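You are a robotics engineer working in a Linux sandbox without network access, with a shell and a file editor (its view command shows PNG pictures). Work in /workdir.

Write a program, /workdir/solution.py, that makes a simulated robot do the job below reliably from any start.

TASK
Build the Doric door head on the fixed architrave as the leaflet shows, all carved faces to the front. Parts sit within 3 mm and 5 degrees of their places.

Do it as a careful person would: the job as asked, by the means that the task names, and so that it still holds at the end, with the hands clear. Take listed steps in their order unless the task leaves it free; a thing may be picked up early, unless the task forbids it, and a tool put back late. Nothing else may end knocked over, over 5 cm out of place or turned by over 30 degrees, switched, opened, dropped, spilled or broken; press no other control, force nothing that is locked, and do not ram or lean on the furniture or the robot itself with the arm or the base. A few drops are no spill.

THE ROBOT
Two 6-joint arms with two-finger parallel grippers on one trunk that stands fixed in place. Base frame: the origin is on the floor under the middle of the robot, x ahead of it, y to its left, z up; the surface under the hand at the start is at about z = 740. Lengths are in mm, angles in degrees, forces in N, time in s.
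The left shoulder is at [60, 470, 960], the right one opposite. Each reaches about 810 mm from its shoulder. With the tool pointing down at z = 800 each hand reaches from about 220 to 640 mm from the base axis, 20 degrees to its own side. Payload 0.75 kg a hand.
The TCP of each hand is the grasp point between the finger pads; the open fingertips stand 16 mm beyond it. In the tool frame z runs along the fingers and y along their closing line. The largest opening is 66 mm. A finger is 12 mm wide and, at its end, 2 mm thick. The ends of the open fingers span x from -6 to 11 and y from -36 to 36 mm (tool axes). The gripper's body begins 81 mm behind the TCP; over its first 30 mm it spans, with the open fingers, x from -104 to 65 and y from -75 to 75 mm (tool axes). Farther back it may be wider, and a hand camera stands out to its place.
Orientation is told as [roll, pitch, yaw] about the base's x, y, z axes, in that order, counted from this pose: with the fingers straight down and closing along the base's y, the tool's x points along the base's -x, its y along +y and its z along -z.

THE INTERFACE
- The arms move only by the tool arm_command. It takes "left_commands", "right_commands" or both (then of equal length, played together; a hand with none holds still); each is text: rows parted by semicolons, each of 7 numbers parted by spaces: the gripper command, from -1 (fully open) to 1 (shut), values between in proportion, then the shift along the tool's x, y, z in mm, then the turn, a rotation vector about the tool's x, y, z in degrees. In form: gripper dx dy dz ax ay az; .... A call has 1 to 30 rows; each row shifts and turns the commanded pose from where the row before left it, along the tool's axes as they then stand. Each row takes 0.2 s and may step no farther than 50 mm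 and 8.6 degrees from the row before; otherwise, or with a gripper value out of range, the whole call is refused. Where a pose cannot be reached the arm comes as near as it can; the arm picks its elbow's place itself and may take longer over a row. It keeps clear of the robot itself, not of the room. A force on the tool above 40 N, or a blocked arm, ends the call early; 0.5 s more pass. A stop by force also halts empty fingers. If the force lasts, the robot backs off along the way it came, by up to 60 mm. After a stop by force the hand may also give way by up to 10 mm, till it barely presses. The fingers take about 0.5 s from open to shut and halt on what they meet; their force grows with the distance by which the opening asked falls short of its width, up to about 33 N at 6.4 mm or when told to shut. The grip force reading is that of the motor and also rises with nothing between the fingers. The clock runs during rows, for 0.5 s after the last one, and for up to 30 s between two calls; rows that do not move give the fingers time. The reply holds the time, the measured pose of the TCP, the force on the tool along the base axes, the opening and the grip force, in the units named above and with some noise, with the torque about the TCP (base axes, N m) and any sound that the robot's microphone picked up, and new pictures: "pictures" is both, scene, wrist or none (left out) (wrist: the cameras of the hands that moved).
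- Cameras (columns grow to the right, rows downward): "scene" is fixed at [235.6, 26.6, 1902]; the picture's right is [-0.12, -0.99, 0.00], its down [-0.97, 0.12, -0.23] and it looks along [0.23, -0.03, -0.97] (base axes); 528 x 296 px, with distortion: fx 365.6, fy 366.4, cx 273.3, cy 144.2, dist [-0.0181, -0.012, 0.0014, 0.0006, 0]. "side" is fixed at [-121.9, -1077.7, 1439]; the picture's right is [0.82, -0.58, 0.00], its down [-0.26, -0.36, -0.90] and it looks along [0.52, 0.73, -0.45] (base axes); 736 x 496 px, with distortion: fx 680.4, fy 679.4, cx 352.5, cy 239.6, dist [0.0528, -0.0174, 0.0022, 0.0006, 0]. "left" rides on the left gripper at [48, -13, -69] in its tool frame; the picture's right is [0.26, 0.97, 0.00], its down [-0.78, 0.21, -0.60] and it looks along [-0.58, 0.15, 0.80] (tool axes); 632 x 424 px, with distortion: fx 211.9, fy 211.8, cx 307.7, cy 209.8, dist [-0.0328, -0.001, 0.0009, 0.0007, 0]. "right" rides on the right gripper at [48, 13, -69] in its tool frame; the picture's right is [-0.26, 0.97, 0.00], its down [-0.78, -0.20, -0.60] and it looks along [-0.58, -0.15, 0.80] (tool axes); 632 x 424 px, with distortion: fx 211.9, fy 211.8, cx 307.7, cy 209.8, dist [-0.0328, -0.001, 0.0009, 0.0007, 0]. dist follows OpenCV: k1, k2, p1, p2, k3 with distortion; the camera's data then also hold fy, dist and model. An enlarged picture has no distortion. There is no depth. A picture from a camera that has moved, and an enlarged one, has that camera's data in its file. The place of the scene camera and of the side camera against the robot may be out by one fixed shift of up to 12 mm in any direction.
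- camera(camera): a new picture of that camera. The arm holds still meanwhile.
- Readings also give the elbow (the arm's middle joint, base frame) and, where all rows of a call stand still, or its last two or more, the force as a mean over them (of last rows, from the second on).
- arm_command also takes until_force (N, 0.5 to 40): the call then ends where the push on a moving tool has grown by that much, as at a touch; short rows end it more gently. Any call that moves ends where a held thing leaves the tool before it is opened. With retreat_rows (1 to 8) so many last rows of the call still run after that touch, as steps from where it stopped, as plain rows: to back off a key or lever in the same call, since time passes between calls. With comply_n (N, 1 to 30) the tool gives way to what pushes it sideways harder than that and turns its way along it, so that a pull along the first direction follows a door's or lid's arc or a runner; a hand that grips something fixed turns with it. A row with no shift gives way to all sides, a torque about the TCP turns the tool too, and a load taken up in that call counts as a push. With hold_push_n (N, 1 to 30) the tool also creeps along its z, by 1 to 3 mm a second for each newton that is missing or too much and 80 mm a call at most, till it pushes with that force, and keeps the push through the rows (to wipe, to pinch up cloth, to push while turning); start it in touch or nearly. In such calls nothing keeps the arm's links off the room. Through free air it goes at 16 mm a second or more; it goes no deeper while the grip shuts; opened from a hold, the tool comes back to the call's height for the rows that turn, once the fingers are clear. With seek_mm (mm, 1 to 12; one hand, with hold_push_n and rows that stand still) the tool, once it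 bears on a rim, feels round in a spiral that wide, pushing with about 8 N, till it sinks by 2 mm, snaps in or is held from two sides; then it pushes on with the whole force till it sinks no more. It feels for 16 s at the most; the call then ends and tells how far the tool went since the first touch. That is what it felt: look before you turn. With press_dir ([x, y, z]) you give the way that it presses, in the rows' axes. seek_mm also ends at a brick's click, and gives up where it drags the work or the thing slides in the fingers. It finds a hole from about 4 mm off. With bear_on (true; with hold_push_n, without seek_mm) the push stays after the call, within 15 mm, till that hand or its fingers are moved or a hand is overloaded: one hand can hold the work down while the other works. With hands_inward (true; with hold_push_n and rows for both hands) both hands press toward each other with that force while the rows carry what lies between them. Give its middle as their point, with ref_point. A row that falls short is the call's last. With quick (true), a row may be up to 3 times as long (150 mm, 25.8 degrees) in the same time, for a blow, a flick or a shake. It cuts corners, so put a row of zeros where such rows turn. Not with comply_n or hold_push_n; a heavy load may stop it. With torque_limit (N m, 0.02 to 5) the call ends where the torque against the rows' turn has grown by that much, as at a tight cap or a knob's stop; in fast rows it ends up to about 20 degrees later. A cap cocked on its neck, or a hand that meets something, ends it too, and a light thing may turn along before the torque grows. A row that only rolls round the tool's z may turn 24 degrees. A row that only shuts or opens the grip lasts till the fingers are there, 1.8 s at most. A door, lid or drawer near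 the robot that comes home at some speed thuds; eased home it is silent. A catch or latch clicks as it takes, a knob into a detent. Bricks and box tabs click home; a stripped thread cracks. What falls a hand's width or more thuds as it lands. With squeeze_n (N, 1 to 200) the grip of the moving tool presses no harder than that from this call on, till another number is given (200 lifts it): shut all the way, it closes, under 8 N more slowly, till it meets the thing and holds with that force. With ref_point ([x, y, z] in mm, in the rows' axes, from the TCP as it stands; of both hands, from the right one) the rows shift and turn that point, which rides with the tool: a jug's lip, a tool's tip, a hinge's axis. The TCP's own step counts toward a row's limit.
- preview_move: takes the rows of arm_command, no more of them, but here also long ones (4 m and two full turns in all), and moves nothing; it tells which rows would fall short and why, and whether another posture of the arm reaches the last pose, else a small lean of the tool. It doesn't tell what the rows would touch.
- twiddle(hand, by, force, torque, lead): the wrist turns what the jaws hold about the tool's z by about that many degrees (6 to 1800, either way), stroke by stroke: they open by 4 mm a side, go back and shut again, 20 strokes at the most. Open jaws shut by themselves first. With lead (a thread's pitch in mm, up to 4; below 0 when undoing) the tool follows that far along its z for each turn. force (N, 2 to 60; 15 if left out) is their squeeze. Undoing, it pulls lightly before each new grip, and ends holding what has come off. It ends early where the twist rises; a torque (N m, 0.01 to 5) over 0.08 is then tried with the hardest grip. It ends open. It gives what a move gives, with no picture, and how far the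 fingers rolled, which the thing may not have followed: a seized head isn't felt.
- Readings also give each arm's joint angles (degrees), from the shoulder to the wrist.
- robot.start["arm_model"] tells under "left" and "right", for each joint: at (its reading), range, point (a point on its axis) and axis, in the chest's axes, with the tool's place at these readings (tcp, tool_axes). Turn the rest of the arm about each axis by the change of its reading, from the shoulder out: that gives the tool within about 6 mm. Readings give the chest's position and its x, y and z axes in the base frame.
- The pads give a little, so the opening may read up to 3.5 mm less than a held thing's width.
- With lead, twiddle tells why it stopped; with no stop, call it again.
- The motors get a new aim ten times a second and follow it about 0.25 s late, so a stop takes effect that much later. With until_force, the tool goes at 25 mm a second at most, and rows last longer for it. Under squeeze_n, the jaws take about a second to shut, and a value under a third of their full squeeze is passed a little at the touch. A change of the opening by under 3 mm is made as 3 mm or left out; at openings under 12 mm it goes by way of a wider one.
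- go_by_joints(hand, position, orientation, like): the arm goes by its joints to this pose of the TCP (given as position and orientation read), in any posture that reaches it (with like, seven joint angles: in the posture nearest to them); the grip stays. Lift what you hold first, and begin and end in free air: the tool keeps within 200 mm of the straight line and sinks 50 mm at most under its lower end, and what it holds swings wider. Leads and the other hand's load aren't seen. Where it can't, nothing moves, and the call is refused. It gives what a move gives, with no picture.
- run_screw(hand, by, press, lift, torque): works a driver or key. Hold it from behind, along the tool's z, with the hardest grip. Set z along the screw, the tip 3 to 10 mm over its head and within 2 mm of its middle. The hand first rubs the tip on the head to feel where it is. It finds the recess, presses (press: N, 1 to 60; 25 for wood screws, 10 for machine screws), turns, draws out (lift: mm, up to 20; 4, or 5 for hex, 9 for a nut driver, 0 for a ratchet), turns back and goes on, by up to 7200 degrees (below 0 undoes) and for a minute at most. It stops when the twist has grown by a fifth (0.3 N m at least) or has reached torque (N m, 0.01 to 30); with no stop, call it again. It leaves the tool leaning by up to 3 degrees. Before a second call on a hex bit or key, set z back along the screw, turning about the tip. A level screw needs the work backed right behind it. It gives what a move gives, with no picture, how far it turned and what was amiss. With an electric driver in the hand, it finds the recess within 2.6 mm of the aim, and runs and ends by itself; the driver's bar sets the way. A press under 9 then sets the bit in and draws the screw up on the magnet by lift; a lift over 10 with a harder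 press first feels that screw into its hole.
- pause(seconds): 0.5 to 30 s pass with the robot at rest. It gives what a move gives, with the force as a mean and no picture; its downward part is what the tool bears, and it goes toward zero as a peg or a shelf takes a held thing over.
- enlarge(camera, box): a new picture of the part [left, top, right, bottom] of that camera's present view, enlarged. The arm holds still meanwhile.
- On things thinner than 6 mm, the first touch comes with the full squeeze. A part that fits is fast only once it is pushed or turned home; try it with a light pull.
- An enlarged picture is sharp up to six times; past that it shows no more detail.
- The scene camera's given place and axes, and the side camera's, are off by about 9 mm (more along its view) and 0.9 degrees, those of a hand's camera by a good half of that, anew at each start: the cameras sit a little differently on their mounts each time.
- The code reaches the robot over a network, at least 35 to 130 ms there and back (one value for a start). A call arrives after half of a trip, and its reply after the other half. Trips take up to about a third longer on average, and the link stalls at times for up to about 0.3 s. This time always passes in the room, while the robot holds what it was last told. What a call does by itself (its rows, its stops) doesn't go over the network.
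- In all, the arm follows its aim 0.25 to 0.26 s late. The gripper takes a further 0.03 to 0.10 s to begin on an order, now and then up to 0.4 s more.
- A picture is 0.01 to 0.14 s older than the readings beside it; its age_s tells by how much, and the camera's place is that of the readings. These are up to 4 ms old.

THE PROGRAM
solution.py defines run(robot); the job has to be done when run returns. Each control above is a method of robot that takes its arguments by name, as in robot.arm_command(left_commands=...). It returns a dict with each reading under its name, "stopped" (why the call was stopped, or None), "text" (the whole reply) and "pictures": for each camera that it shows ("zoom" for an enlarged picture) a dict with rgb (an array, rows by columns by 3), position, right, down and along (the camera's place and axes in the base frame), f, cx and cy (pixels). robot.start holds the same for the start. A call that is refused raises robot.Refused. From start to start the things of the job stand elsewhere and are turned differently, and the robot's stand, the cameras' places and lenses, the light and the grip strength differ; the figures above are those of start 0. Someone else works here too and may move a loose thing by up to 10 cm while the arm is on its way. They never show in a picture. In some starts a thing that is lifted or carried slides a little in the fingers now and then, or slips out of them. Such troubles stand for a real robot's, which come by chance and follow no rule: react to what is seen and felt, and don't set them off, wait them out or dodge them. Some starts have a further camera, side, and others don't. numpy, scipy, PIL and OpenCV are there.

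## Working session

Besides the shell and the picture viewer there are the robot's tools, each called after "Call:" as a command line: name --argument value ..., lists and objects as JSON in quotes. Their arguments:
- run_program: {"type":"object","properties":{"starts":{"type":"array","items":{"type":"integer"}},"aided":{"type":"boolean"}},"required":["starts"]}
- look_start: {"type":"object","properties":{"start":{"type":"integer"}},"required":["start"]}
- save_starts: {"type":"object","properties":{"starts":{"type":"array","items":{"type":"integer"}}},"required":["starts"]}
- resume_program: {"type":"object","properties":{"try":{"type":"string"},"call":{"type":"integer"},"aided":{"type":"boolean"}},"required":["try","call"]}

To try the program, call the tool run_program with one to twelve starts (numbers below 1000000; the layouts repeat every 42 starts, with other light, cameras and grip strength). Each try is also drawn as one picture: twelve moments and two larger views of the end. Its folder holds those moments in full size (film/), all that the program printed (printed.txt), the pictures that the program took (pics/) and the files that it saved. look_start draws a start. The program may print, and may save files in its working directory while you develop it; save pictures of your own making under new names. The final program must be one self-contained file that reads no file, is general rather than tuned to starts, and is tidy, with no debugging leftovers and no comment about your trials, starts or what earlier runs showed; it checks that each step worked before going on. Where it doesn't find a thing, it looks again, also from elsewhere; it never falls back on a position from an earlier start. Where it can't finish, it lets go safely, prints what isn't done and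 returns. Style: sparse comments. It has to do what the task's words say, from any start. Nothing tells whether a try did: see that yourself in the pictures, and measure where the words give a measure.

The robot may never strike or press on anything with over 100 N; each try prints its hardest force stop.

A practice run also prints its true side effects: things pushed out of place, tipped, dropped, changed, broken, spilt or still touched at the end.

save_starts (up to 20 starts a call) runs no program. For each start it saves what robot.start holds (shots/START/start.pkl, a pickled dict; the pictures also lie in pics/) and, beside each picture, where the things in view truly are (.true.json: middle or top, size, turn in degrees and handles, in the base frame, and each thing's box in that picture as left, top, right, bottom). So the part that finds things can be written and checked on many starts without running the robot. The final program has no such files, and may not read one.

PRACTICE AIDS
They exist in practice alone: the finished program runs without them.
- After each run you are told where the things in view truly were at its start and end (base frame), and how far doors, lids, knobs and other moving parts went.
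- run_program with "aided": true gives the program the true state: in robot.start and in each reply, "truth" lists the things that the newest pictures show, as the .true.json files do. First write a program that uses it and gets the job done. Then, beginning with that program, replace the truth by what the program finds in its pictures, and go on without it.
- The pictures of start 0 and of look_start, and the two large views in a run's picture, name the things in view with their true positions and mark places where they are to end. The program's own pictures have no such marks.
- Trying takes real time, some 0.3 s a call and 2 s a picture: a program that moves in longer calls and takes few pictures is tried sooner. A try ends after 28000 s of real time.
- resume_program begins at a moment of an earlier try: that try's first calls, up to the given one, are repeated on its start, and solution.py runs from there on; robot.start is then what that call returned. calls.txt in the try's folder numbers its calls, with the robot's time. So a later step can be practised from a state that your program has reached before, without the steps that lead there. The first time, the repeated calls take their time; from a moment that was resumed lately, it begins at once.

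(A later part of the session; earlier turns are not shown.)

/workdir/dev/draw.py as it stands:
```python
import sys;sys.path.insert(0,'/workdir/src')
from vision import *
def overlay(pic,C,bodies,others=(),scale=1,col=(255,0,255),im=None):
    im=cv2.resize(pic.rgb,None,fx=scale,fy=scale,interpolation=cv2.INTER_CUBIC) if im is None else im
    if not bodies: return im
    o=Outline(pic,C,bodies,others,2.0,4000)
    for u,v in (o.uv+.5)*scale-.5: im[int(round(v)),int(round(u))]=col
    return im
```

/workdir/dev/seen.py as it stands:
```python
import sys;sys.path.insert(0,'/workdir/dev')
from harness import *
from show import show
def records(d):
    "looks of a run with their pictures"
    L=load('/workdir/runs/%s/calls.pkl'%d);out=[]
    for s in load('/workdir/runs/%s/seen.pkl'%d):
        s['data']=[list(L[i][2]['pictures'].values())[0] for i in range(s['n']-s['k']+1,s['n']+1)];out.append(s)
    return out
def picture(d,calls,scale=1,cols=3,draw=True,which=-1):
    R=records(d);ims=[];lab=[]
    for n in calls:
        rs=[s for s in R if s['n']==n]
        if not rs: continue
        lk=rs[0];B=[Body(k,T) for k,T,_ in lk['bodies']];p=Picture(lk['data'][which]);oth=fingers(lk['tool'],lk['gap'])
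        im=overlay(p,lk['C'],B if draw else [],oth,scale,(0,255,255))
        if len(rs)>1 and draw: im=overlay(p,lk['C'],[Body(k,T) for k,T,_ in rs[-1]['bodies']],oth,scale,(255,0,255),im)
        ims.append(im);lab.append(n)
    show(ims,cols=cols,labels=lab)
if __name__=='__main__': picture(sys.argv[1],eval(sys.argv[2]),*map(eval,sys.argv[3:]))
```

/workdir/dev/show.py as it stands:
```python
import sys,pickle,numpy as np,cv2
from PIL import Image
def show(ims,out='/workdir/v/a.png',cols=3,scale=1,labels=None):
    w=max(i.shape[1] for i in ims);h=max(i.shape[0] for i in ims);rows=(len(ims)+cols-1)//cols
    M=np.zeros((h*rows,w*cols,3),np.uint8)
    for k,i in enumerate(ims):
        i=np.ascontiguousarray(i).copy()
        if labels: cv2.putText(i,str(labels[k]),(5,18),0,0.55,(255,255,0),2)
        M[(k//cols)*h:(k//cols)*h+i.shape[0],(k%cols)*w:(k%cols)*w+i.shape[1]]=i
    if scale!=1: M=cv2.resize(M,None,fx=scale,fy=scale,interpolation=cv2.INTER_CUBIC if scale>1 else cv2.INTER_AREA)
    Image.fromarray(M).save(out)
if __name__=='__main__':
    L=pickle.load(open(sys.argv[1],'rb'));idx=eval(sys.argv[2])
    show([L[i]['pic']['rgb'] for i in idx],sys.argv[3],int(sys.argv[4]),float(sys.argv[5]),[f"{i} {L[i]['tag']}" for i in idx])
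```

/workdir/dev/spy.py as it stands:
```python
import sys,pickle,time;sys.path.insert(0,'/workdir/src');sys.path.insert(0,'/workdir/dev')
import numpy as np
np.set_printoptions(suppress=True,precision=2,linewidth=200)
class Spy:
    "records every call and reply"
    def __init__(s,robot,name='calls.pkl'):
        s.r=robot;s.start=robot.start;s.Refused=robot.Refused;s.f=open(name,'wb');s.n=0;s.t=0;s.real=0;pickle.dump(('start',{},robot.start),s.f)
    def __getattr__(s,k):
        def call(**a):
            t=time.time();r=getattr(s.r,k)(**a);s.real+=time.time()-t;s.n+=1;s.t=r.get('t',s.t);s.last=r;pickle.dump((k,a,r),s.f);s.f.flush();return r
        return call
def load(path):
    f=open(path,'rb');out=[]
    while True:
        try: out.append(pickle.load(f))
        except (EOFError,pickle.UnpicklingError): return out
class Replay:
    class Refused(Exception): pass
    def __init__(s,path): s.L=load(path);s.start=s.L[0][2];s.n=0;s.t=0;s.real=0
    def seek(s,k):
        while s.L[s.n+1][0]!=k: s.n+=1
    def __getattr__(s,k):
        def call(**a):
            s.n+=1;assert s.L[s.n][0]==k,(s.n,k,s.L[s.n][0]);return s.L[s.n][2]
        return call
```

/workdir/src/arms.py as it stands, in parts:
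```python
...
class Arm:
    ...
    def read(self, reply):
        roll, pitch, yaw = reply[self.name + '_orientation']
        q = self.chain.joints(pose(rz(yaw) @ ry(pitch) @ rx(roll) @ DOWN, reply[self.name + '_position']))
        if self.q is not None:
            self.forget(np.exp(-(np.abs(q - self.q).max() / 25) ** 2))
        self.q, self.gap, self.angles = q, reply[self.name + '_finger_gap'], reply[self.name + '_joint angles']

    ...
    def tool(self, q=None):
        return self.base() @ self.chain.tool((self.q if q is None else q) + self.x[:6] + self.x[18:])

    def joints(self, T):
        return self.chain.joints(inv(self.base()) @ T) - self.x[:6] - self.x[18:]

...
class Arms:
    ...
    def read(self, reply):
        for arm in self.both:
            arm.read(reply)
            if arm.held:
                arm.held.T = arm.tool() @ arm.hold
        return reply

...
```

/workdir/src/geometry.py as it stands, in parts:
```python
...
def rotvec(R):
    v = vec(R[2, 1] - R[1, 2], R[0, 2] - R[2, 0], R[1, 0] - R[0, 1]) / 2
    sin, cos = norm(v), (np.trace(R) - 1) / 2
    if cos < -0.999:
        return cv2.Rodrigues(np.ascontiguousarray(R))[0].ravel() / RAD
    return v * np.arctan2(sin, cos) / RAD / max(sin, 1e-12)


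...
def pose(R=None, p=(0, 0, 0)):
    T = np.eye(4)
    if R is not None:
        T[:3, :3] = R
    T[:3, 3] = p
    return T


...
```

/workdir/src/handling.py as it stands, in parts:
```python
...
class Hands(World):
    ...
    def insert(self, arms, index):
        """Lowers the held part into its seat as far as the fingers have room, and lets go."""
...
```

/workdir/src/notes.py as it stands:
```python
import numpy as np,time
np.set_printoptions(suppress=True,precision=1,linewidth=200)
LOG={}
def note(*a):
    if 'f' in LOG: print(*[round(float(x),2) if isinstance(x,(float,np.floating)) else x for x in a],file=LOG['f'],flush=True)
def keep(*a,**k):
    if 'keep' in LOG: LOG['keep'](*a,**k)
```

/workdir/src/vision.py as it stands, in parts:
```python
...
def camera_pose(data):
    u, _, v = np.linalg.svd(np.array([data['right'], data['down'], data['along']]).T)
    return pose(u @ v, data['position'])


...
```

```bash
cd /workdir; cat > dev/seg.sh <<'E'
#!/bin/bash
# log between two saved states
awk -v a="$2" -v b="$3" '$1=="SAVED"&&$2>=a{p=1} $1=="SAVED"&&$2>=b{p=0} p' /workdir/runs/$1/log.txt | sed -E 's/ +/ /g; s/-0\. /0 /g; s/-0\.\]/0]/g; s/array//g; s/,//g; s/np\.(int|float)64//g' | awk '$1=="look"{printf "L%s/%s ",$4,$6;next} $1=="#"{printf "#%s ",$2;next} $1=="facing"{next} {print}' | cut -c1-150
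E
bash dev/seg.sh 025_start14 291 394 | head -75
```

```text
SAVED 291 t 462.6 real 415.33 cpu 59.03
PLAN panel 0 4.65 16.03 1.67 2.98 False
PICK panel [ 275.5 -148.3 772.8] [('l' (76) (33.0) ([-8.  0.6 42. ]) ([ 0.  -0.6 -0.8]))]
L1.13/0.49 #295  refit panel 0.47 224 [-0.6 0.1 1. -0.1 0.2 -0.3]
 settle l [ 0.2 1.3 -1.2 0.1 0 0.1] 0.91
 gaps [32.3]
L0.77/0.47 #299  refit panel 0.62 234 [-0.4 1.1 0.1 -0.4 -0.2 0.6]
L1.19/0.45 #302  refit panel 0.53 235 [-0.1 -0.2 0.4 -0.1 0 -0.1]
 refit panel 0.58 553 [0 -0.1 -0.1 0.2 -0.1 -0.3]
INSERT panel 0 20
 settle l [ 0.9 0.4 -0.6 0.1 -0.1 0.4] 0.92
L0.5/0.47 #305  refit panel 0.53 234 [ 0.1 -0.1 0.3 -0.1 0.1 0.4]
 refit panel 0.57 553 [-0.1 0 -0.1 0.1 -0.2 -0.4]
 settle l [ 0.6 1.6 -1.8 0.1 -0.1 0.5] 3.28
 settle l [ 0.4 -1.2 1.3 -0.5 -0.4 -0.2] 2.32
 settle l [-0.5 0.4 3. 0 -0.2 -0.1] 1.22
 settle l [-0.1 0 -0.5 0 0. -0.1] 0.21
 feel l [-0.1 0 -4.5 0 0. -0.1]
 feel l [-1.1 1. -1.8 0.4 0.6 0.1]
 feel l [-0.4 -0.2 -0.8 0.1 0.1 -0.5]
 feel l [ 1. -0.7 -0.9 0. 0.1 0 ]
 feel l [ 0.7 0.8 -1.9 0.4 0.3 0.2]
 feel l [-1.8 -0.5 -0.9 0.1 0.6 -0.4]
 feel l [-1.3 0.6 -0.6 0.7 0.4 -0.4]
 rub [([-1.8 0.9 0.5 0.7 0.2 -0.6])]
L0.43/0.47 #318  refit panel 0.48 242 [ 0.1 0.5 0.9 -3.3 0.2 0.6]
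 refit panel 0.54 558 [-0.1 -0.7 -0.9 1.4 -0.1 -0.7]
INSERT panel 0 20
 settle l [ 1.3 1. -0.4 -0.2 0. -0.2] 1.33
 settle l [-0.3 0.3 0 -0.4 0.3 -0.1] 0.44
L0.42/0.48 #322  refit panel 0.54 243 [0 0.2 0.3 -0.3 0.1 0.2]
 refit panel 0.58 564 [ 0.1 -0.1 -0.2 0.3 -0.1 -0.1]
 settle l [-0.5 1.4 -1.3 -0.4 0.3 -0.1] 2.86
 settle l [-0.8 0.6 -0.6 -0.4 0.3 -0.2] 1.59
 settle l [-0.8 -0.9 -0.5 -1. 0.2 -0.1] 1.88
 settle l [ 0.7 0.5 0.6 -0.7 -0.3 0.3] 1.42
 feel l [ 0.7 0.5 -3.4 -0.7 -0.3 0.3]
 feel l [-2. -1.4 4.4 -0.3 -0.2 -0.4]
L0.38/0.48 #328  refit panel 0.47 228 [-0.2 -0.8 1.5 -7.9 0.2 -0.1]
 refit panel 0.54 563 [0 0 -0.1 0. -0.1 -0.4]
 in [([-1.4 4.9 2.4 7.7 -0.5 -0.5])]
L0.36/0.46 #331  refit panel 0.46 242 [ 0. 0.2 0.2 -0.3 0. 0.3]
 refit panel 0.51 566 [ 0.1 -0.2 -0.3 -0.2 -0.1 -0.2]
INSERT panel 0 10
 settle l [ 1.1 0.6 0. 0. -0.4 -0.1] 1.07
 settle l [ 0.2 -1. 0.8 -0.5 -0.4 0 ] 1.04
 settle l [-2.2 1.1 0. 0.1 0.1 -0.2] 2.19
L0.62/0.47 #336  refit panel 0.51 241 [0. 0.1 0.6 0.3 0.2 0.2]
 refit panel 0.57 584 [ 0.1 -0.1 -0.1 0.1 -0.1 -0.1]
 settle l [-2.3 2.2 -1.5 -0.3 0 -0.3] 4.69
 settle l [-0.7 0 0.8 -0.6 -0.1 0.4] 1.36
 settle l [ 1.9 -2. 1.7 -1.2 -0.6 0.3] 3.93
 settle l [ 1.1 -0.5 1.2 -1. -0.6 -0.1] 2.16
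 feel l [ 1.1 -0.5 -2.8 -1. -0.6 -0.1]
 feel l [-1.2 2.4 -3.6 -0.3 0.2 0.2]
 feel l [0 -1.2 1.1 -0.9 -0.4 0.1]
 feel l [ 1.3 -1.9 0.7 -1.1 -0.6 0.4]
 feel l [-2. 2.4 0.2 -0.3 0.1 0. ]
 feel l [ 1.1 -0.7 2.6 -0.6 -0.7 0.5]
L0.41/0.48 #346  refit panel 0.38 240 [0 -0.6 1.7 -5.8 0.1 0.1]
 refit panel 0.44 647 [ 0.1 0. 0.1 0.1 0 -0.2]
 in [([ 0.8 4.2 0.7 5.2 -0.8 0.9])]
L0.36/0.46 #349  refit panel 0.42 245 [0 -0.1 -0.7 -1.2 -0.1 0.3]
 refit panel 0.45 677 [ 0.2 -0.1 -0.1 0.2 0. 0 ]
INSERT panel 0 10
 settle l [ 1.3 0.9 1.5 -0.1 -0.3 -0.2] 1.35
 settle l [ 0.2 -0.2 4.5 -0.3 -0.1 -0.4] 1.49
 settle l [ 1.1 -0.8 4.3 -0.5 -0.3 0.1] 1.43
L0.76/0.47 #354  refit panel 0.39 251 [-0.1 0.3 0.5 -1.4 0.1 0.1]
 refit panel 0.45 708 [ 0.1 -0.3 -0.5 0.6 0. -0.3]
 settle l [ 0.9 0.9 3. 0.4 -0.4 0.2] 1.85
 settle l [ 0.1 -0.8 4.4 0.3 -0.2 0 ] 1.77
 settle l [ -1.5 0.5 -10.7 0.6 0.9 0. ] 4.29
L0.48/0.43 #359  refit panel 0.46 248 [0 0.2 0.3 -0.3 0.2 0.3]
 refit panel 0.49 664 [ 0.1 -0.2 -0.1 0.1 -0.1 -0.2]
```

```bash
cd /workdir; cat > dev/fric.py <<'E'
import sys;sys.path.insert(0,'/workdir/dev')
from harness import *
def track(d):
    "per arm: (call, aims of the rows, q before, q after, gap)"
    p='/workdir/tops/fric_%s.pkl'%d
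    if os.path.exists(p): return pickle.load(open(p,'rb'))
    L=load('/workdir/runs/%s/calls.pkl'%d);out={}
    for name in('left','right'):
        A=Arm(name,L[0][2]);T=None;rows=out[name]=[]
        for i,(k,arg,r) in enumerate(L[1:],1):
            if k in('camera','enlarge'): continue
            q0=A.q;A.read(r)
            if k=='go_by_joints' and arg['hand']==name:
                a,b,c=arg['orientation'];T=pose(rz(c)@ry(b)@rx(a)@DOWN,arg['position'])
            elif name+'_commands' in arg and T is not None:
                aims=[A.chain.joints(T)]
                for t in arg[name+'_commands'].split(';'):
                    v=np.array(t.split(),float);T=T@pose(rot(v[4:]),v[1:4]);aims.append(A.chain.joints(T))
                if r['stopped']: T=None
                else: rows.append((i,np.array(aims),q0,A.q,A.gap,A.sag(A.q)))
    pickle.dump(out,open(p,'wb'));return out
if __name__=='__main__':
  for d in sys.argv[1:]:
    for name,rows in track(d).items():
        F=[];S=[]
        for j in range(6):
            X=[];Y=[]
            for i,aims,q0,q,gap,sag in rows:
                s=np.diff(aims[:,j]);s=s[np.abs(s)>1e-3]
                if len(s) and (np.sign(s)==np.sign(s[-1])).all() and abs(q[j]-q0[j])>0.25 and np.sign(q[j]-q0[j])==np.sign(s[-1]): X.append((np.sign(s[-1]),1));Y.append(aims[-1,j]-q[j]-sag[j])
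            X,Y=np.array(X),np.array(Y);a,b=np.median(Y[X[:,0]>0]),np.median(Y[X[:,0]<0]);F.append((a-b)/2);S.append(1.48*np.median(np.abs(Y-np.where(X[:,0]>0,a,b))))
        print(d,name[0],np.round(100*np.array(F)).astype(int),np.round(100*np.array(S)).astype(int))
E
python dev/fric.py 025_start{14,15,16,18,4,9} 024_start{14,17,19} 022_start{7,8,10,11,12}
```

```text
025_start14 l [11 86 42 18 28  9] [13 41 45 26 35 41]
025_start14 r [18 76 30 12 12 14] [19 33 52 42 38 40]
025_start15 l [16 87 26 17 10 13] [12 29 30 38 33 33]
025_start15 r [16 73 37 18 16 15] [21 36 31 32 29 41]
025_start16 l [19 75 29 21 20 10] [16 28 30 31 24 41]
025_start16 r [12 81 33 13 16 10] [14 30 38 31 25 35]
025_start18 l [10 93 45 11 17 15] [13 20 31 25 26 32]
025_start18 r [13 82 37 18  3  9] [22 35 39 27 31 31]
025_start4 l [ 7 83 32 16 16 12] [11 24 25 25 21 32]
025_start4 r [19 77 35 17 20  7] [12 32 37 32 31 29]
025_start9 l [19 86 28 16 18 10] [19 22 32 32 32 34]
025_start9 r [16 82 33 19 18 15] [18 28 29 36 28 32]
024_start14 l [11 76 45 27 14 16] [16 33 31 30 21 29]
024_start14 r [ 6 79 42 25  9 22] [20 18 42 23 32 29]
024_start17 l [15 79 35 15 20 16] [15 28 36 26 32 35]
024_start17 r [13 77 39 16 14  7] [11 31 40 25 31 49]
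024_start19 l [14 85 51 17 18 13] [23 26 54 31 29 44]
024_start19 r [20 83 38 16 11 10] [15 21 30 27 23 30]
022_start7 l [ 9 81 28 21 27  6] [ 7 23 16 31 22 21]
022_start7 r [10 83 24 18 14 13] [11 25 33 27 29 27]
022_start8 l [ 7 85 30  5 14  2] [17 35 32 36 33 39]
022_start8 r [15 87 33 11 15 19] [16 35 45 60 44 64]
022_start10 l [ 7 87 37 12  7 20] [13 35 36 40 31 40]
022_start10 r [13 84 36 24 18 23] [19 26 45 32 27 33]
022_start11 l [11 86 29 16 14 21] [15 33 46 45 29 33]
022_start11 r [11 78 36 15 16 10] [19 30 38 35 34 45]
022_start12 l [ 8 86 42 22  8 15] [15 30 39 28 36 28]
022_start12 r [ 8 87 36 22  7 12] [14 30 45 37 34 30]
```

```bash
cd /workdir; cat > dev/t4.py <<'E'
import sys;sys.path.insert(0,'/workdir/dev')
from fric import *
f=lambda v:' '.join('%4d'%x for x in np.round(100*v))
for i,aims,q0,q,gap,sag in track(sys.argv[1])[sys.argv[2]]:
    if int(sys.argv[3])<=i<=int(sys.argv[4]): print(i,'daim',f(aims[-1]-aims[0]),'| dq',f(q-q0),'| lag',f(aims[-1]-q-sag))
    if i==int(sys.argv[3]): print(q)
E
python dev/t4.py 025_start14 left 303 344
```

```text
303 daim    2   91   94  -50 -154   35 | dq    1   99   69  -61 -113   55 | lag   11  147  -89  -27   23  -52
[-26.6  49.2  48.2 -35.1  67.8  77.7]
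306 daim   -5   28  -49   75   19  -82 | dq   -3   15    6   57  -15  -89 | lag    9  161 -144   -9   57  -45
307 daim    0    0    0  -64  -15   56 | dq    6   23   13  -62  -46   60 | lag    3  138 -157  -11   88  -48
308 daim    0 -207   28    0    0   14 | dq   -1  -55   36    8   -3    2 | lag    4  -14 -166  -19   91  -35
309 daim    0    0  169  -49 -164  110 | dq    0   -8   85  -50 -102  122 | lag    4   -6  -82  -18   29  -47
310 daim    0    0    0   71   70  -78 | dq    1  -12   29   24   -8  -78 | lag    4    6 -111   28  107  -47
311 daim    0    0   15  -55    0   72 | dq    1   -7    7    0   35   33 | lag    3   13 -103  -27   72   -8
312 daim    0    0   41  -30 -107   30 | dq    1    0    2  -45  -16   48 | lag    2   13  -64  -12  -20  -26
313 daim    0    0   14   76  -29  -57 | dq   -1    4   -6   59  -47  -46 | lag    3    9  -45    5   -1  -37
314 daim    0   -9   59  -93    0   60 | dq   13   -4   45  -91  -26   56 | lag  -10    5  -31    2   24  -32
315 daim    0    5   10   -4  -12   11 | dq    1   33  -43    4   15  -38 | lag  -11  -24   23   -6   -2   17
316 daim   23  -93 -138   55  103 -107 | dq   -1  -58   13   21   43  -25 | lag   14  -59 -128   28   57  -66
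319 daim  -99  234 -255  322  171 -293 | dq  -96   32 -205  345  136 -330 | lag   11  143 -177    5   93  -29
320 daim    0    8  -19   31    0    0 | dq    1   32  -64   40   23   -3 | lag   10  120 -132   -3   70  -26
323 daim   -6   19  -37   24   33  -21 | dq    0   16  -21    1    4   -3 | lag    4  123 -149   20   99  -44
324 daim    0    0    0    6   19    0 | dq   -1   18  -55   56   59  -44 | lag    4  106  -94  -30   60    0
325 daim    0    7    0  -67    4   35 | dq    1   46  -54  -47   57   12 | lag    3   67  -40  -50    6   23
326 daim    0    0  204  -13 -172   68 | dq   35    6  156  -70 -170   99 | lag  -32   61    7    7    4   -9
329 daim   15 -161 -190   35  139 -109 | dq  -10   -7 -169   37  112  -94 | lag   -6  -93  -13    5   31  -23
332 daim -235  521 -979  945  743 -753 | dq -238  379 -1021  929  784 -783 | lag   -4   52   29   21  -10    6
333 daim    0    4  -15   22    0   31 | dq    1   39  -79   51   57  -23 | lag   -5   17   93   -8  -67   60
334 daim    0    0    0  -55  -39   15 | dq    0    4   -5  -25  -71   11 | lag   -5   12   97  -39  -35   63
337 daim   -6   50  -97   49  133   -8 | dq    1   28  -23    1   58   59 | lag  -12   34   23   10   40   -3
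338 daim    0    0  -16    0   25  -59 | dq   -6  -26   49   32   36  -36 | lag   -6   61  -42  -22   29  -25
339 daim    0    0  -15  -57  -64    0 | dq   -7    7  -18   -3  -26  -47 | lag    1   53  -40  -76  -10   21
340 daim    0   65    0   -6  -54   82 | dq   -3    1    6  -39  -83   76 | lag    4  117  -45  -43   20   27
341 daim    0    0  -12  103  114  -62 | dq   14   13   43   30   26   -6 | lag  -10  105 -100   30  107  -29
342 daim    0   34  -36  -76    0   34 | dq    0    4  -21    6   56    2 | lag  -10  135 -115  -52   52    3
343 daim    0   25    0  -46 -111   10 | dq  -10   17  -13  -40 -117    6 | lag    0  144 -102  -59   59    7
344 daim    0    0    0   88  128  -37 | dq   21    3   29  -19   83   37 | lag  -21  141 -130   49  104  -68
```

```bash
cd /workdir; cat > dev/t5.py <<'E'
import sys;sys.path.insert(0,'/workdir/dev')
from harness import *
np.set_printoptions(precision=2)
L=load('/workdir/runs/025_start14/calls.pkl');A=Arm('left',L[0][2]);D=[];E=[];G=[]
for i,(k,arg,r) in enumerate(L[1:],1):
    if 'left_position' in r:
        A.read(r);j=np.array(r['left_joint angles'])[[0,1,3,4,5,6]]*(-1,1,1,-1,1,-1);D.append(A.q-j);last=A.q;lj=j
        if 322<i<327 or 337<i<341: print(i,r['left_position'],r['left_orientation'],r['left_joint angles'],A.q)
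    elif k=='camera' and arg['camera']=='left':
        q=A.chain.joints(camera_pose(r['pictures']['left'])@inv(A.lens));E.append(q-last);G.append(q-lj)
for X in(D,E,G): print(np.median(X,0),1.48*np.median(np.abs(X-np.median(X,0)),0))
print(L[324][2]['text'][:700]);print(L[324][1])
E
python dev/t5.py
```

```text
323 [567.4, 96.4, 912.4] [4.9, -34.4, -95.5] [27.4, 49.3, 0.0, 47.1, 31.9, 67.7, -74.8] [-27.42  49.29  47.14 -32.    67.68  74.78]
324 [567.6, 97.5, 912.5] [4.7, -33.9, -95.4] [27.4, 49.5, 0.0, 46.6, 31.4, 68.2, -74.4] [-27.43  49.47  46.59 -31.44  68.27  74.34]
325 [566.6, 96.3, 911.2] [4.1, -34.2, -95.4] [27.4, 50.0, 0.0, 45.9, 31.8, 68.9, -74.4] [-27.42  49.93  46.05 -31.91  68.84  74.46]
326 [568.8, 98.6, 903.3] [4.3, -34.6, -95.0] [27.1, 50.0, 0.0, 47.6, 32.6, 67.1, -75.5] [-27.07  49.99  47.62 -32.61  67.15  75.46]
338 [567.6, 96.7, 911.2] [3.4, -25.9, -94.7] [29.6, 54.4, 0.0, 34.8, 22.3, 77.1, -66.8] [-29.59  54.18  35.14 -22.36  76.91  66.8 ]
339 [568.3, 95.4, 911.7] [3.5, -26.1, -94.3] [29.7, 54.4, 0.0, 34.8, 22.3, 76.7, -66.4] [-29.66  54.25  34.96 -22.39  76.65  66.33]
340 [569.9, 93.0, 912.4] [4.4, -26.7, -95.1] [29.7, 54.4, 0.0, 34.8, 22.8, 75.9, -67.1] [-29.69  54.26  35.02 -22.78  75.82  67.1 ]
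[ 0.   -0.09  0.13 -0.01 -0.06 -0.03] [0.04 0.05 0.06 0.06 0.06 0.07]
[-0.03  0.12 -0.2  -0.04  0.04 -0.1 ] [0.04 0.16 0.31 0.07 0.13 0.09]
[-0.02  0.04 -0.1  -0.1   0.03 -0.14] [0.04 0.16 0.34 0.14 0.17 0.1 ]
t: 503.6
left_position: [567.6, 97.5, 912.5]
left_orientation: [4.7, -33.9, -95.4]
left_wrist_force: [-14.0, 7.4, -1.6]
left_moment: [-0.11, -0.12, 0.07]
left_finger_gap: 32.3
left_gripper_force: 22.8
left_joint angles: [27.4, 49.5, 0.0, 46.6, 31.4, 68.2, -74.4]
left_elbow: [297.1, 346.9, 1110.1]
right_position: [60.1, -246.8, 934.5]
right_orientation: [0.2, 0.9, 90.2]
right_wrist_force: [0.7, -1.3, 0.5]
right_moment: [-0.03, 0.01, 0.01]
right_finger_gap: 65.3
right_gripper_force: 0.2
right_joint angles: [89.8, -19.6, 0.0, 134.9, 0.2, 65.6, -0.5]
right_elbow: [60.0, -515.0, 1263.1]
left joints allow a turn about the tool's z of: [100.0, -250.0]
chest position: [0.2, 0.0, 960.0]
chest axes: [
{'left_commands': '1.0000 0.3677 -0.5953 -0.0012 0.1708 0.1055 0.0215;1.0000 0.0000 -0.0000 0.0000 -0.0000 -0.0000 0.0000'}
```

```bash
cd /workdir; cat > dev/t6.py <<'E'
import sys;sys.path.insert(0,'/workdir/dev')
from fric import *
np.set_printoptions(precision=2)
sd=lambda X:1.48*np.median(np.abs(X-np.median(X,0)),0)
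for d in sys.argv[1:]:
  for name,rows in track(d).items():
    A=Arm(name,R0.start);ch=A.chain
    still=np.array([q-q0 for i,a,q0,q,g,s in rows if np.abs(a[-1]-a[0]).max()<1e-3]);print(d,name,'still',len(still),still.std(0))
    # tool-frame orientation lag
    E=np.array([rotvec(ch.tool(q)[:3,:3].T@ch.tool(a[-1])[:3,:3]) for i,a,q0,q,g,s in rows]);size=np.array([np.abs(a[-1]-a[0]).max() for i,a,*_ in rows])
    z=E[:,2];print('  roll lag sd',sd(z).round(2),'diffs',[sd(z[k:]-z[:-k]).round(2).item() for k in(1,2,4,8,30)],'by size',[sd(np.diff(z)[(size[1:]>a)&(size[1:]<b)]).round(2).item() for a,b in((-1,.001),(.001,.5),(.5,1),(1,3),(3,10),(10,400))])
E
python dev/t6.py 025_start14 025_start4 022_start7 022_start8
```

```text
025_start14 left still 39 [0.04 0.05 0.15 0.3  0.17 0.36]
  roll lag sd 0.63 diffs [0.35, 0.47, 0.57, 0.64, 0.74] by size [0.12, 0.13, 0.29, 0.37, 0.57, 0.72]
025_start14 right still 29 [0.06 0.05 0.1  0.28 0.17 0.29]
  roll lag sd 0.6 diffs [0.32, 0.48, 0.57, 0.56, 0.83] by size [0.12, 0.28, 0.24, 0.28, 0.4, 0.56]
025_start4 left still 27 [0.03 0.04 0.12 0.22 0.14 0.28]
  roll lag sd 0.61 diffs [0.38, 0.5, 0.6, 0.75, 0.77] by size [0.14, 0.28, 0.37, 0.35, 0.5, 0.83]
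025_start4 right still 27 [0.06 0.04 0.13 0.33 0.21 0.3 ]
  roll lag sd 0.61 diffs [0.35, 0.49, 0.62, 0.69, 1.05] by size [0.14, 0.21, 0.26, 0.32, 0.59, 0.83]
022_start7 left still 4 [0.04 0.16 0.25 0.11 0.18 0.13]
  roll lag sd 0.55 diffs [0.36, 0.53, 0.84, 0.4, 1.1] by size [0.05, 0.0, 0.28, 0.13, 0.39, 1.0]
022_start7 right still 23 [0.06 0.1  0.13 0.15 0.18 0.19]
  roll lag sd 0.6 diffs [0.44, 0.51, 0.65, 0.79, 1.07] by size [0.12, 0.45, 0.33, 0.46, 0.58, 0.75]
022_start8 left still 38 [0.06 0.08 0.2  0.24 0.21 0.27]
  roll lag sd 0.6 diffs [0.42, 0.53, 0.56, 0.7, 0.73] by size [0.07, 0.19, 0.26, 0.37, 0.62, 0.77]
022_start8 right still 29 [0.03 0.07 0.13 0.23 0.16 0.27]
  roll lag sd 0.6 diffs [0.39, 0.56, 0.57, 0.71, 0.99] by size [0.15, 0.18, 0.24, 0.46, 0.55, 0.75]
```

```bash
cd /workdir; bash dev/seg.sh 025_start16 211 300 | grep -v -E "^ settle|^ feel" | sed 's/refit panel//' | head -48; bash dev/seg.sh 025_start9 280 350 | grep -v -E "^ settle" | sed 's/refit panel//' | sed -n 8,32p
```

```text
SAVED 211 t 341.6 real 278.51 cpu 46.96
PLAN panel 0 7.3 18.86 2.85 4.44 False
PICK panel [ 678.2 -311.2 772.5] [('r' (245) (33.0) ([ 8.  0.6 42. ]) ([ 0.5 0.8 -0.3]))]
L1.13/0.5 #214   0.55 270 [ 0.6 0.3 0.8 0. -0.1 0.2]
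 gaps [32.4]
L0.76/0.52 #218   0.55 305 [-0.5 -0.8 0.2 0.5 0.5 0. ]
L1.2/0.52 #222   0.49 307 [ 0.4 0.2 -0.6 -0.5 -0.1 0.3]
  0.5 679 [ 0.1 -0.1 0.1 0.3 -0.1 -0.2]
INSERT panel 0 36
L0.48/0.45 #226   0.47 278 [ 0. 0.3 -0.4 0 -0.1 0.4]
  0.49 608 [ 0.1 -0.3 0.3 0.2 0 -0.3]
L0.4/0.46 #233   0.48 247 [-0.1 0. -0.3 0.1 -0.1 0.3]
  0.49 509 [ 0.1 -0.2 -0.1 0.4 -0.1 -0.3]
 in [([-0.3 -0.5 3.1 -0.9 -1.1 0. ])]
 down [([ 0.7 -0.4 -37.5 -0.2 0.  -0.3])]
L0.41/0.18 #236   0.43 99 [ 0.2 1.4 1.3 2.4 0.2 0 ]
  0.43 181 [ 0.1 0.6 0.7 1.6 0.1 -0.3]
 in [([ 0.4 -5.1 26.5 -4.1 -0.3 0 ])]
L0.48/0.45 #239   0.5 271 [-0.1 -1.5 -1.8 -4.4 -0.2 0.5]
  0.52 593 [0 -0.2 0.1 -0.3 0. -0.1]
INSERT panel 0 36
L0.38/0.46 #242   0.48 288 [-0.1 0.1 -0.1 -0.1 0 0.4]
  0.48 630 [ 0.1 -0.1 0.2 0.3 0 -0.3]
L0.4/0.45 #247   0.46 252 [ 0. 0.1 -0.5 0.2 -0.1 0.1]
  0.49 520 [0 -0.2 0 0.4 0 -0.2]
 in [([-0.5 -0.3 3.2 -1.2 1.  1. ])]
 down [([ 0  -0.4 -38.4 0.1 0.1 0 ])]
L0.39/0.28 #250   0.44 107 [ 0.2 0.9 0.9 1.8 0. 0 ]
  0.48 197 [ 0. 0.4 0.9 2.3 -0.1 -0.1]
 in [([-0.7 -4.3 25.6 -3.8 0.1 0 ])]
L0.43/0.44 #253   0.49 257 [-0.3 -1.2 -1.8 -4.1 0.1 0.3]
  0.49 556 [-0.1 -0.1 -0.1 -0.2 0 -0.1]
INSERT panel 0 36
L0.35/0.48 #256   0.46 305 [0 0.3 0.3 -0.9 0.2 0.3]
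  0.46 674 [ 0. -0.3 0.3 0.5 -0.1 -0.3]
L0.35/0.45 #260   0.5 254 [0 0. -0.6 0.5 -0.1 0. ]
  0.5 529 [0 -0.1 0. 0 0. -0.1]
 in [([-0.4 0.  3.3 -0.3 0.3 0.8])]
 down [([ -0.3 -1.2 -39.4 -0.3 0.4 -0.1])]
 down [([ 0.  -0.8 -37.2 -0.4 0.5 0 ])]
L0.37/0.22 #264   0.4 93 [0.1 1.3 1.2 2.3 0.1 0.1]
  0.41 167 [ 0. 0.1 0.5 1.6 0. -0.2]
  0.4 93 [0.1 1.3 1.2 2.3 0.1 0.1]
  0.41 167 [ 0. 0.1 0.5 1.6 0. -0.2]
 in [([-0.2 -4.7 26.8 -4.1 0.4 0. ])]
L0.47/0.46 #267   0.49 246 [-0.2 -1.3 -1.6 -3.5 -0.2 0.3]
  0.48 533 [0 0 -0.1 -0.4 0. -0.1]
INSERT panel 0 36
  0.6 717 [ 0. -0.1 -0.1 0. -0.1 -0.1]
INSERT panel 0 20
L0.62/0.54 #296   0.55 290 [-0.1 0. 0.3 0 0.1 0.1]
  0.59 717 [ 0. -0.1 -0.1 0. -0.1 -0.1]
 feel l [ 0.4 0 -5.9 0.3 0.1 -0.2]
 feel l [-0.1 0.3 0.1 1. 0.1 -0.8]
 feel l [ 0.3 -0.4 0.8 0.7 0.7 -0.2]
 feel l [ 0.1 -0.1 3.7 0.9 0.7 -0.5]
L0.51/0.52 #303   0.57 265 [-0.2 0 0.5 -0.8 -0.1 0.1]
  0.61 627 [ 0. 0 0.1 -0.2 -0.1 -0.1]
 in [([-1.3 0.7 3.5 1.8 0.9 -0.3])]
L0.44/0.47 #306   0.46 210 [-0.1 0.9 0.9 -1.5 0.4 -0.4]
  0.51 463 [ 0.1 0 0 -0.3 -0.2 0. ]
 in [([-0.3 -0.2 21.3 1.  -1.  0.7])]
 down [([ 0.8 0.4 -11.3 -0.4 -0.6 0.3])]
L0.43/0.29 #309   0.2 32 [0 0. 0 -2.5 0. 0.1]
  0.47 23 [-0.2 -9.4 -5.2 -1.8 -0.2 0.5]
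  0.46 58 [ 0.1 1.5 0.1 0.2 -0.1 0. ]
 in [([-0.3 8.9 59.9 1.1 -0.3 -0.6])]
L0.52/0.48 #312   0.48 303 [ 0.3 7.7 1.7 -0.4 0 -0.1]
  0.64 732 [-0.1 0.2 -0.9 1.4 0.3 -0.1]
INSERT panel 0 10
L0.41/0.52 #315   0.57 304 [-0.2 0.1 0.1 -0.1 0. 0 ]
  0.64 733 [ 0.1 -0.1 -0.1 0.1 -0.1 0. ]
 feel l [-1.3 0.6 -8. 0.3 0.3 0.1]
```

```bash
cd /workdir; python dev/seen.py 025_start16 "[233,236]" 1 2 True 0 && cp v/a.png v/b.png && python dev/seen.py 025_start9 "[306,309]" 1 2 True 0 && python -c "
import cv2,numpy as np
cv2.imwrite('v/a.png',np.vstack([cv2.imread('v/b.png'),cv2.imread('v/a.png')]))"
```

```text
(no output)
```

```bash
cd /workdir; wc -l src/*; cat solution.py | head -30; ls runs | tail -12
```

```text
      0 src/__pycache__
    196 src/arms.py
    144 src/geometry.py
    323 src/handling.py
      5 src/header.txt
    321 src/job.py
      7 src/notes.py
    158 src/overhead.py
    227 src/planning.py
    215 src/shapes.py
    223 src/vision.py
    269 src/world.py
   2088 total
import sys;sys.path.insert(0,'/workdir/dev')
from harness import *
def run(robot): drive(robot,limit=8)
024_start14
024_start15
024_start16
024_start17
024_start18
024_start19
025_start14
025_start15
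025_start16
025_start18
025_start4
025_start9wc: src/__pycache__: Is a directory
```

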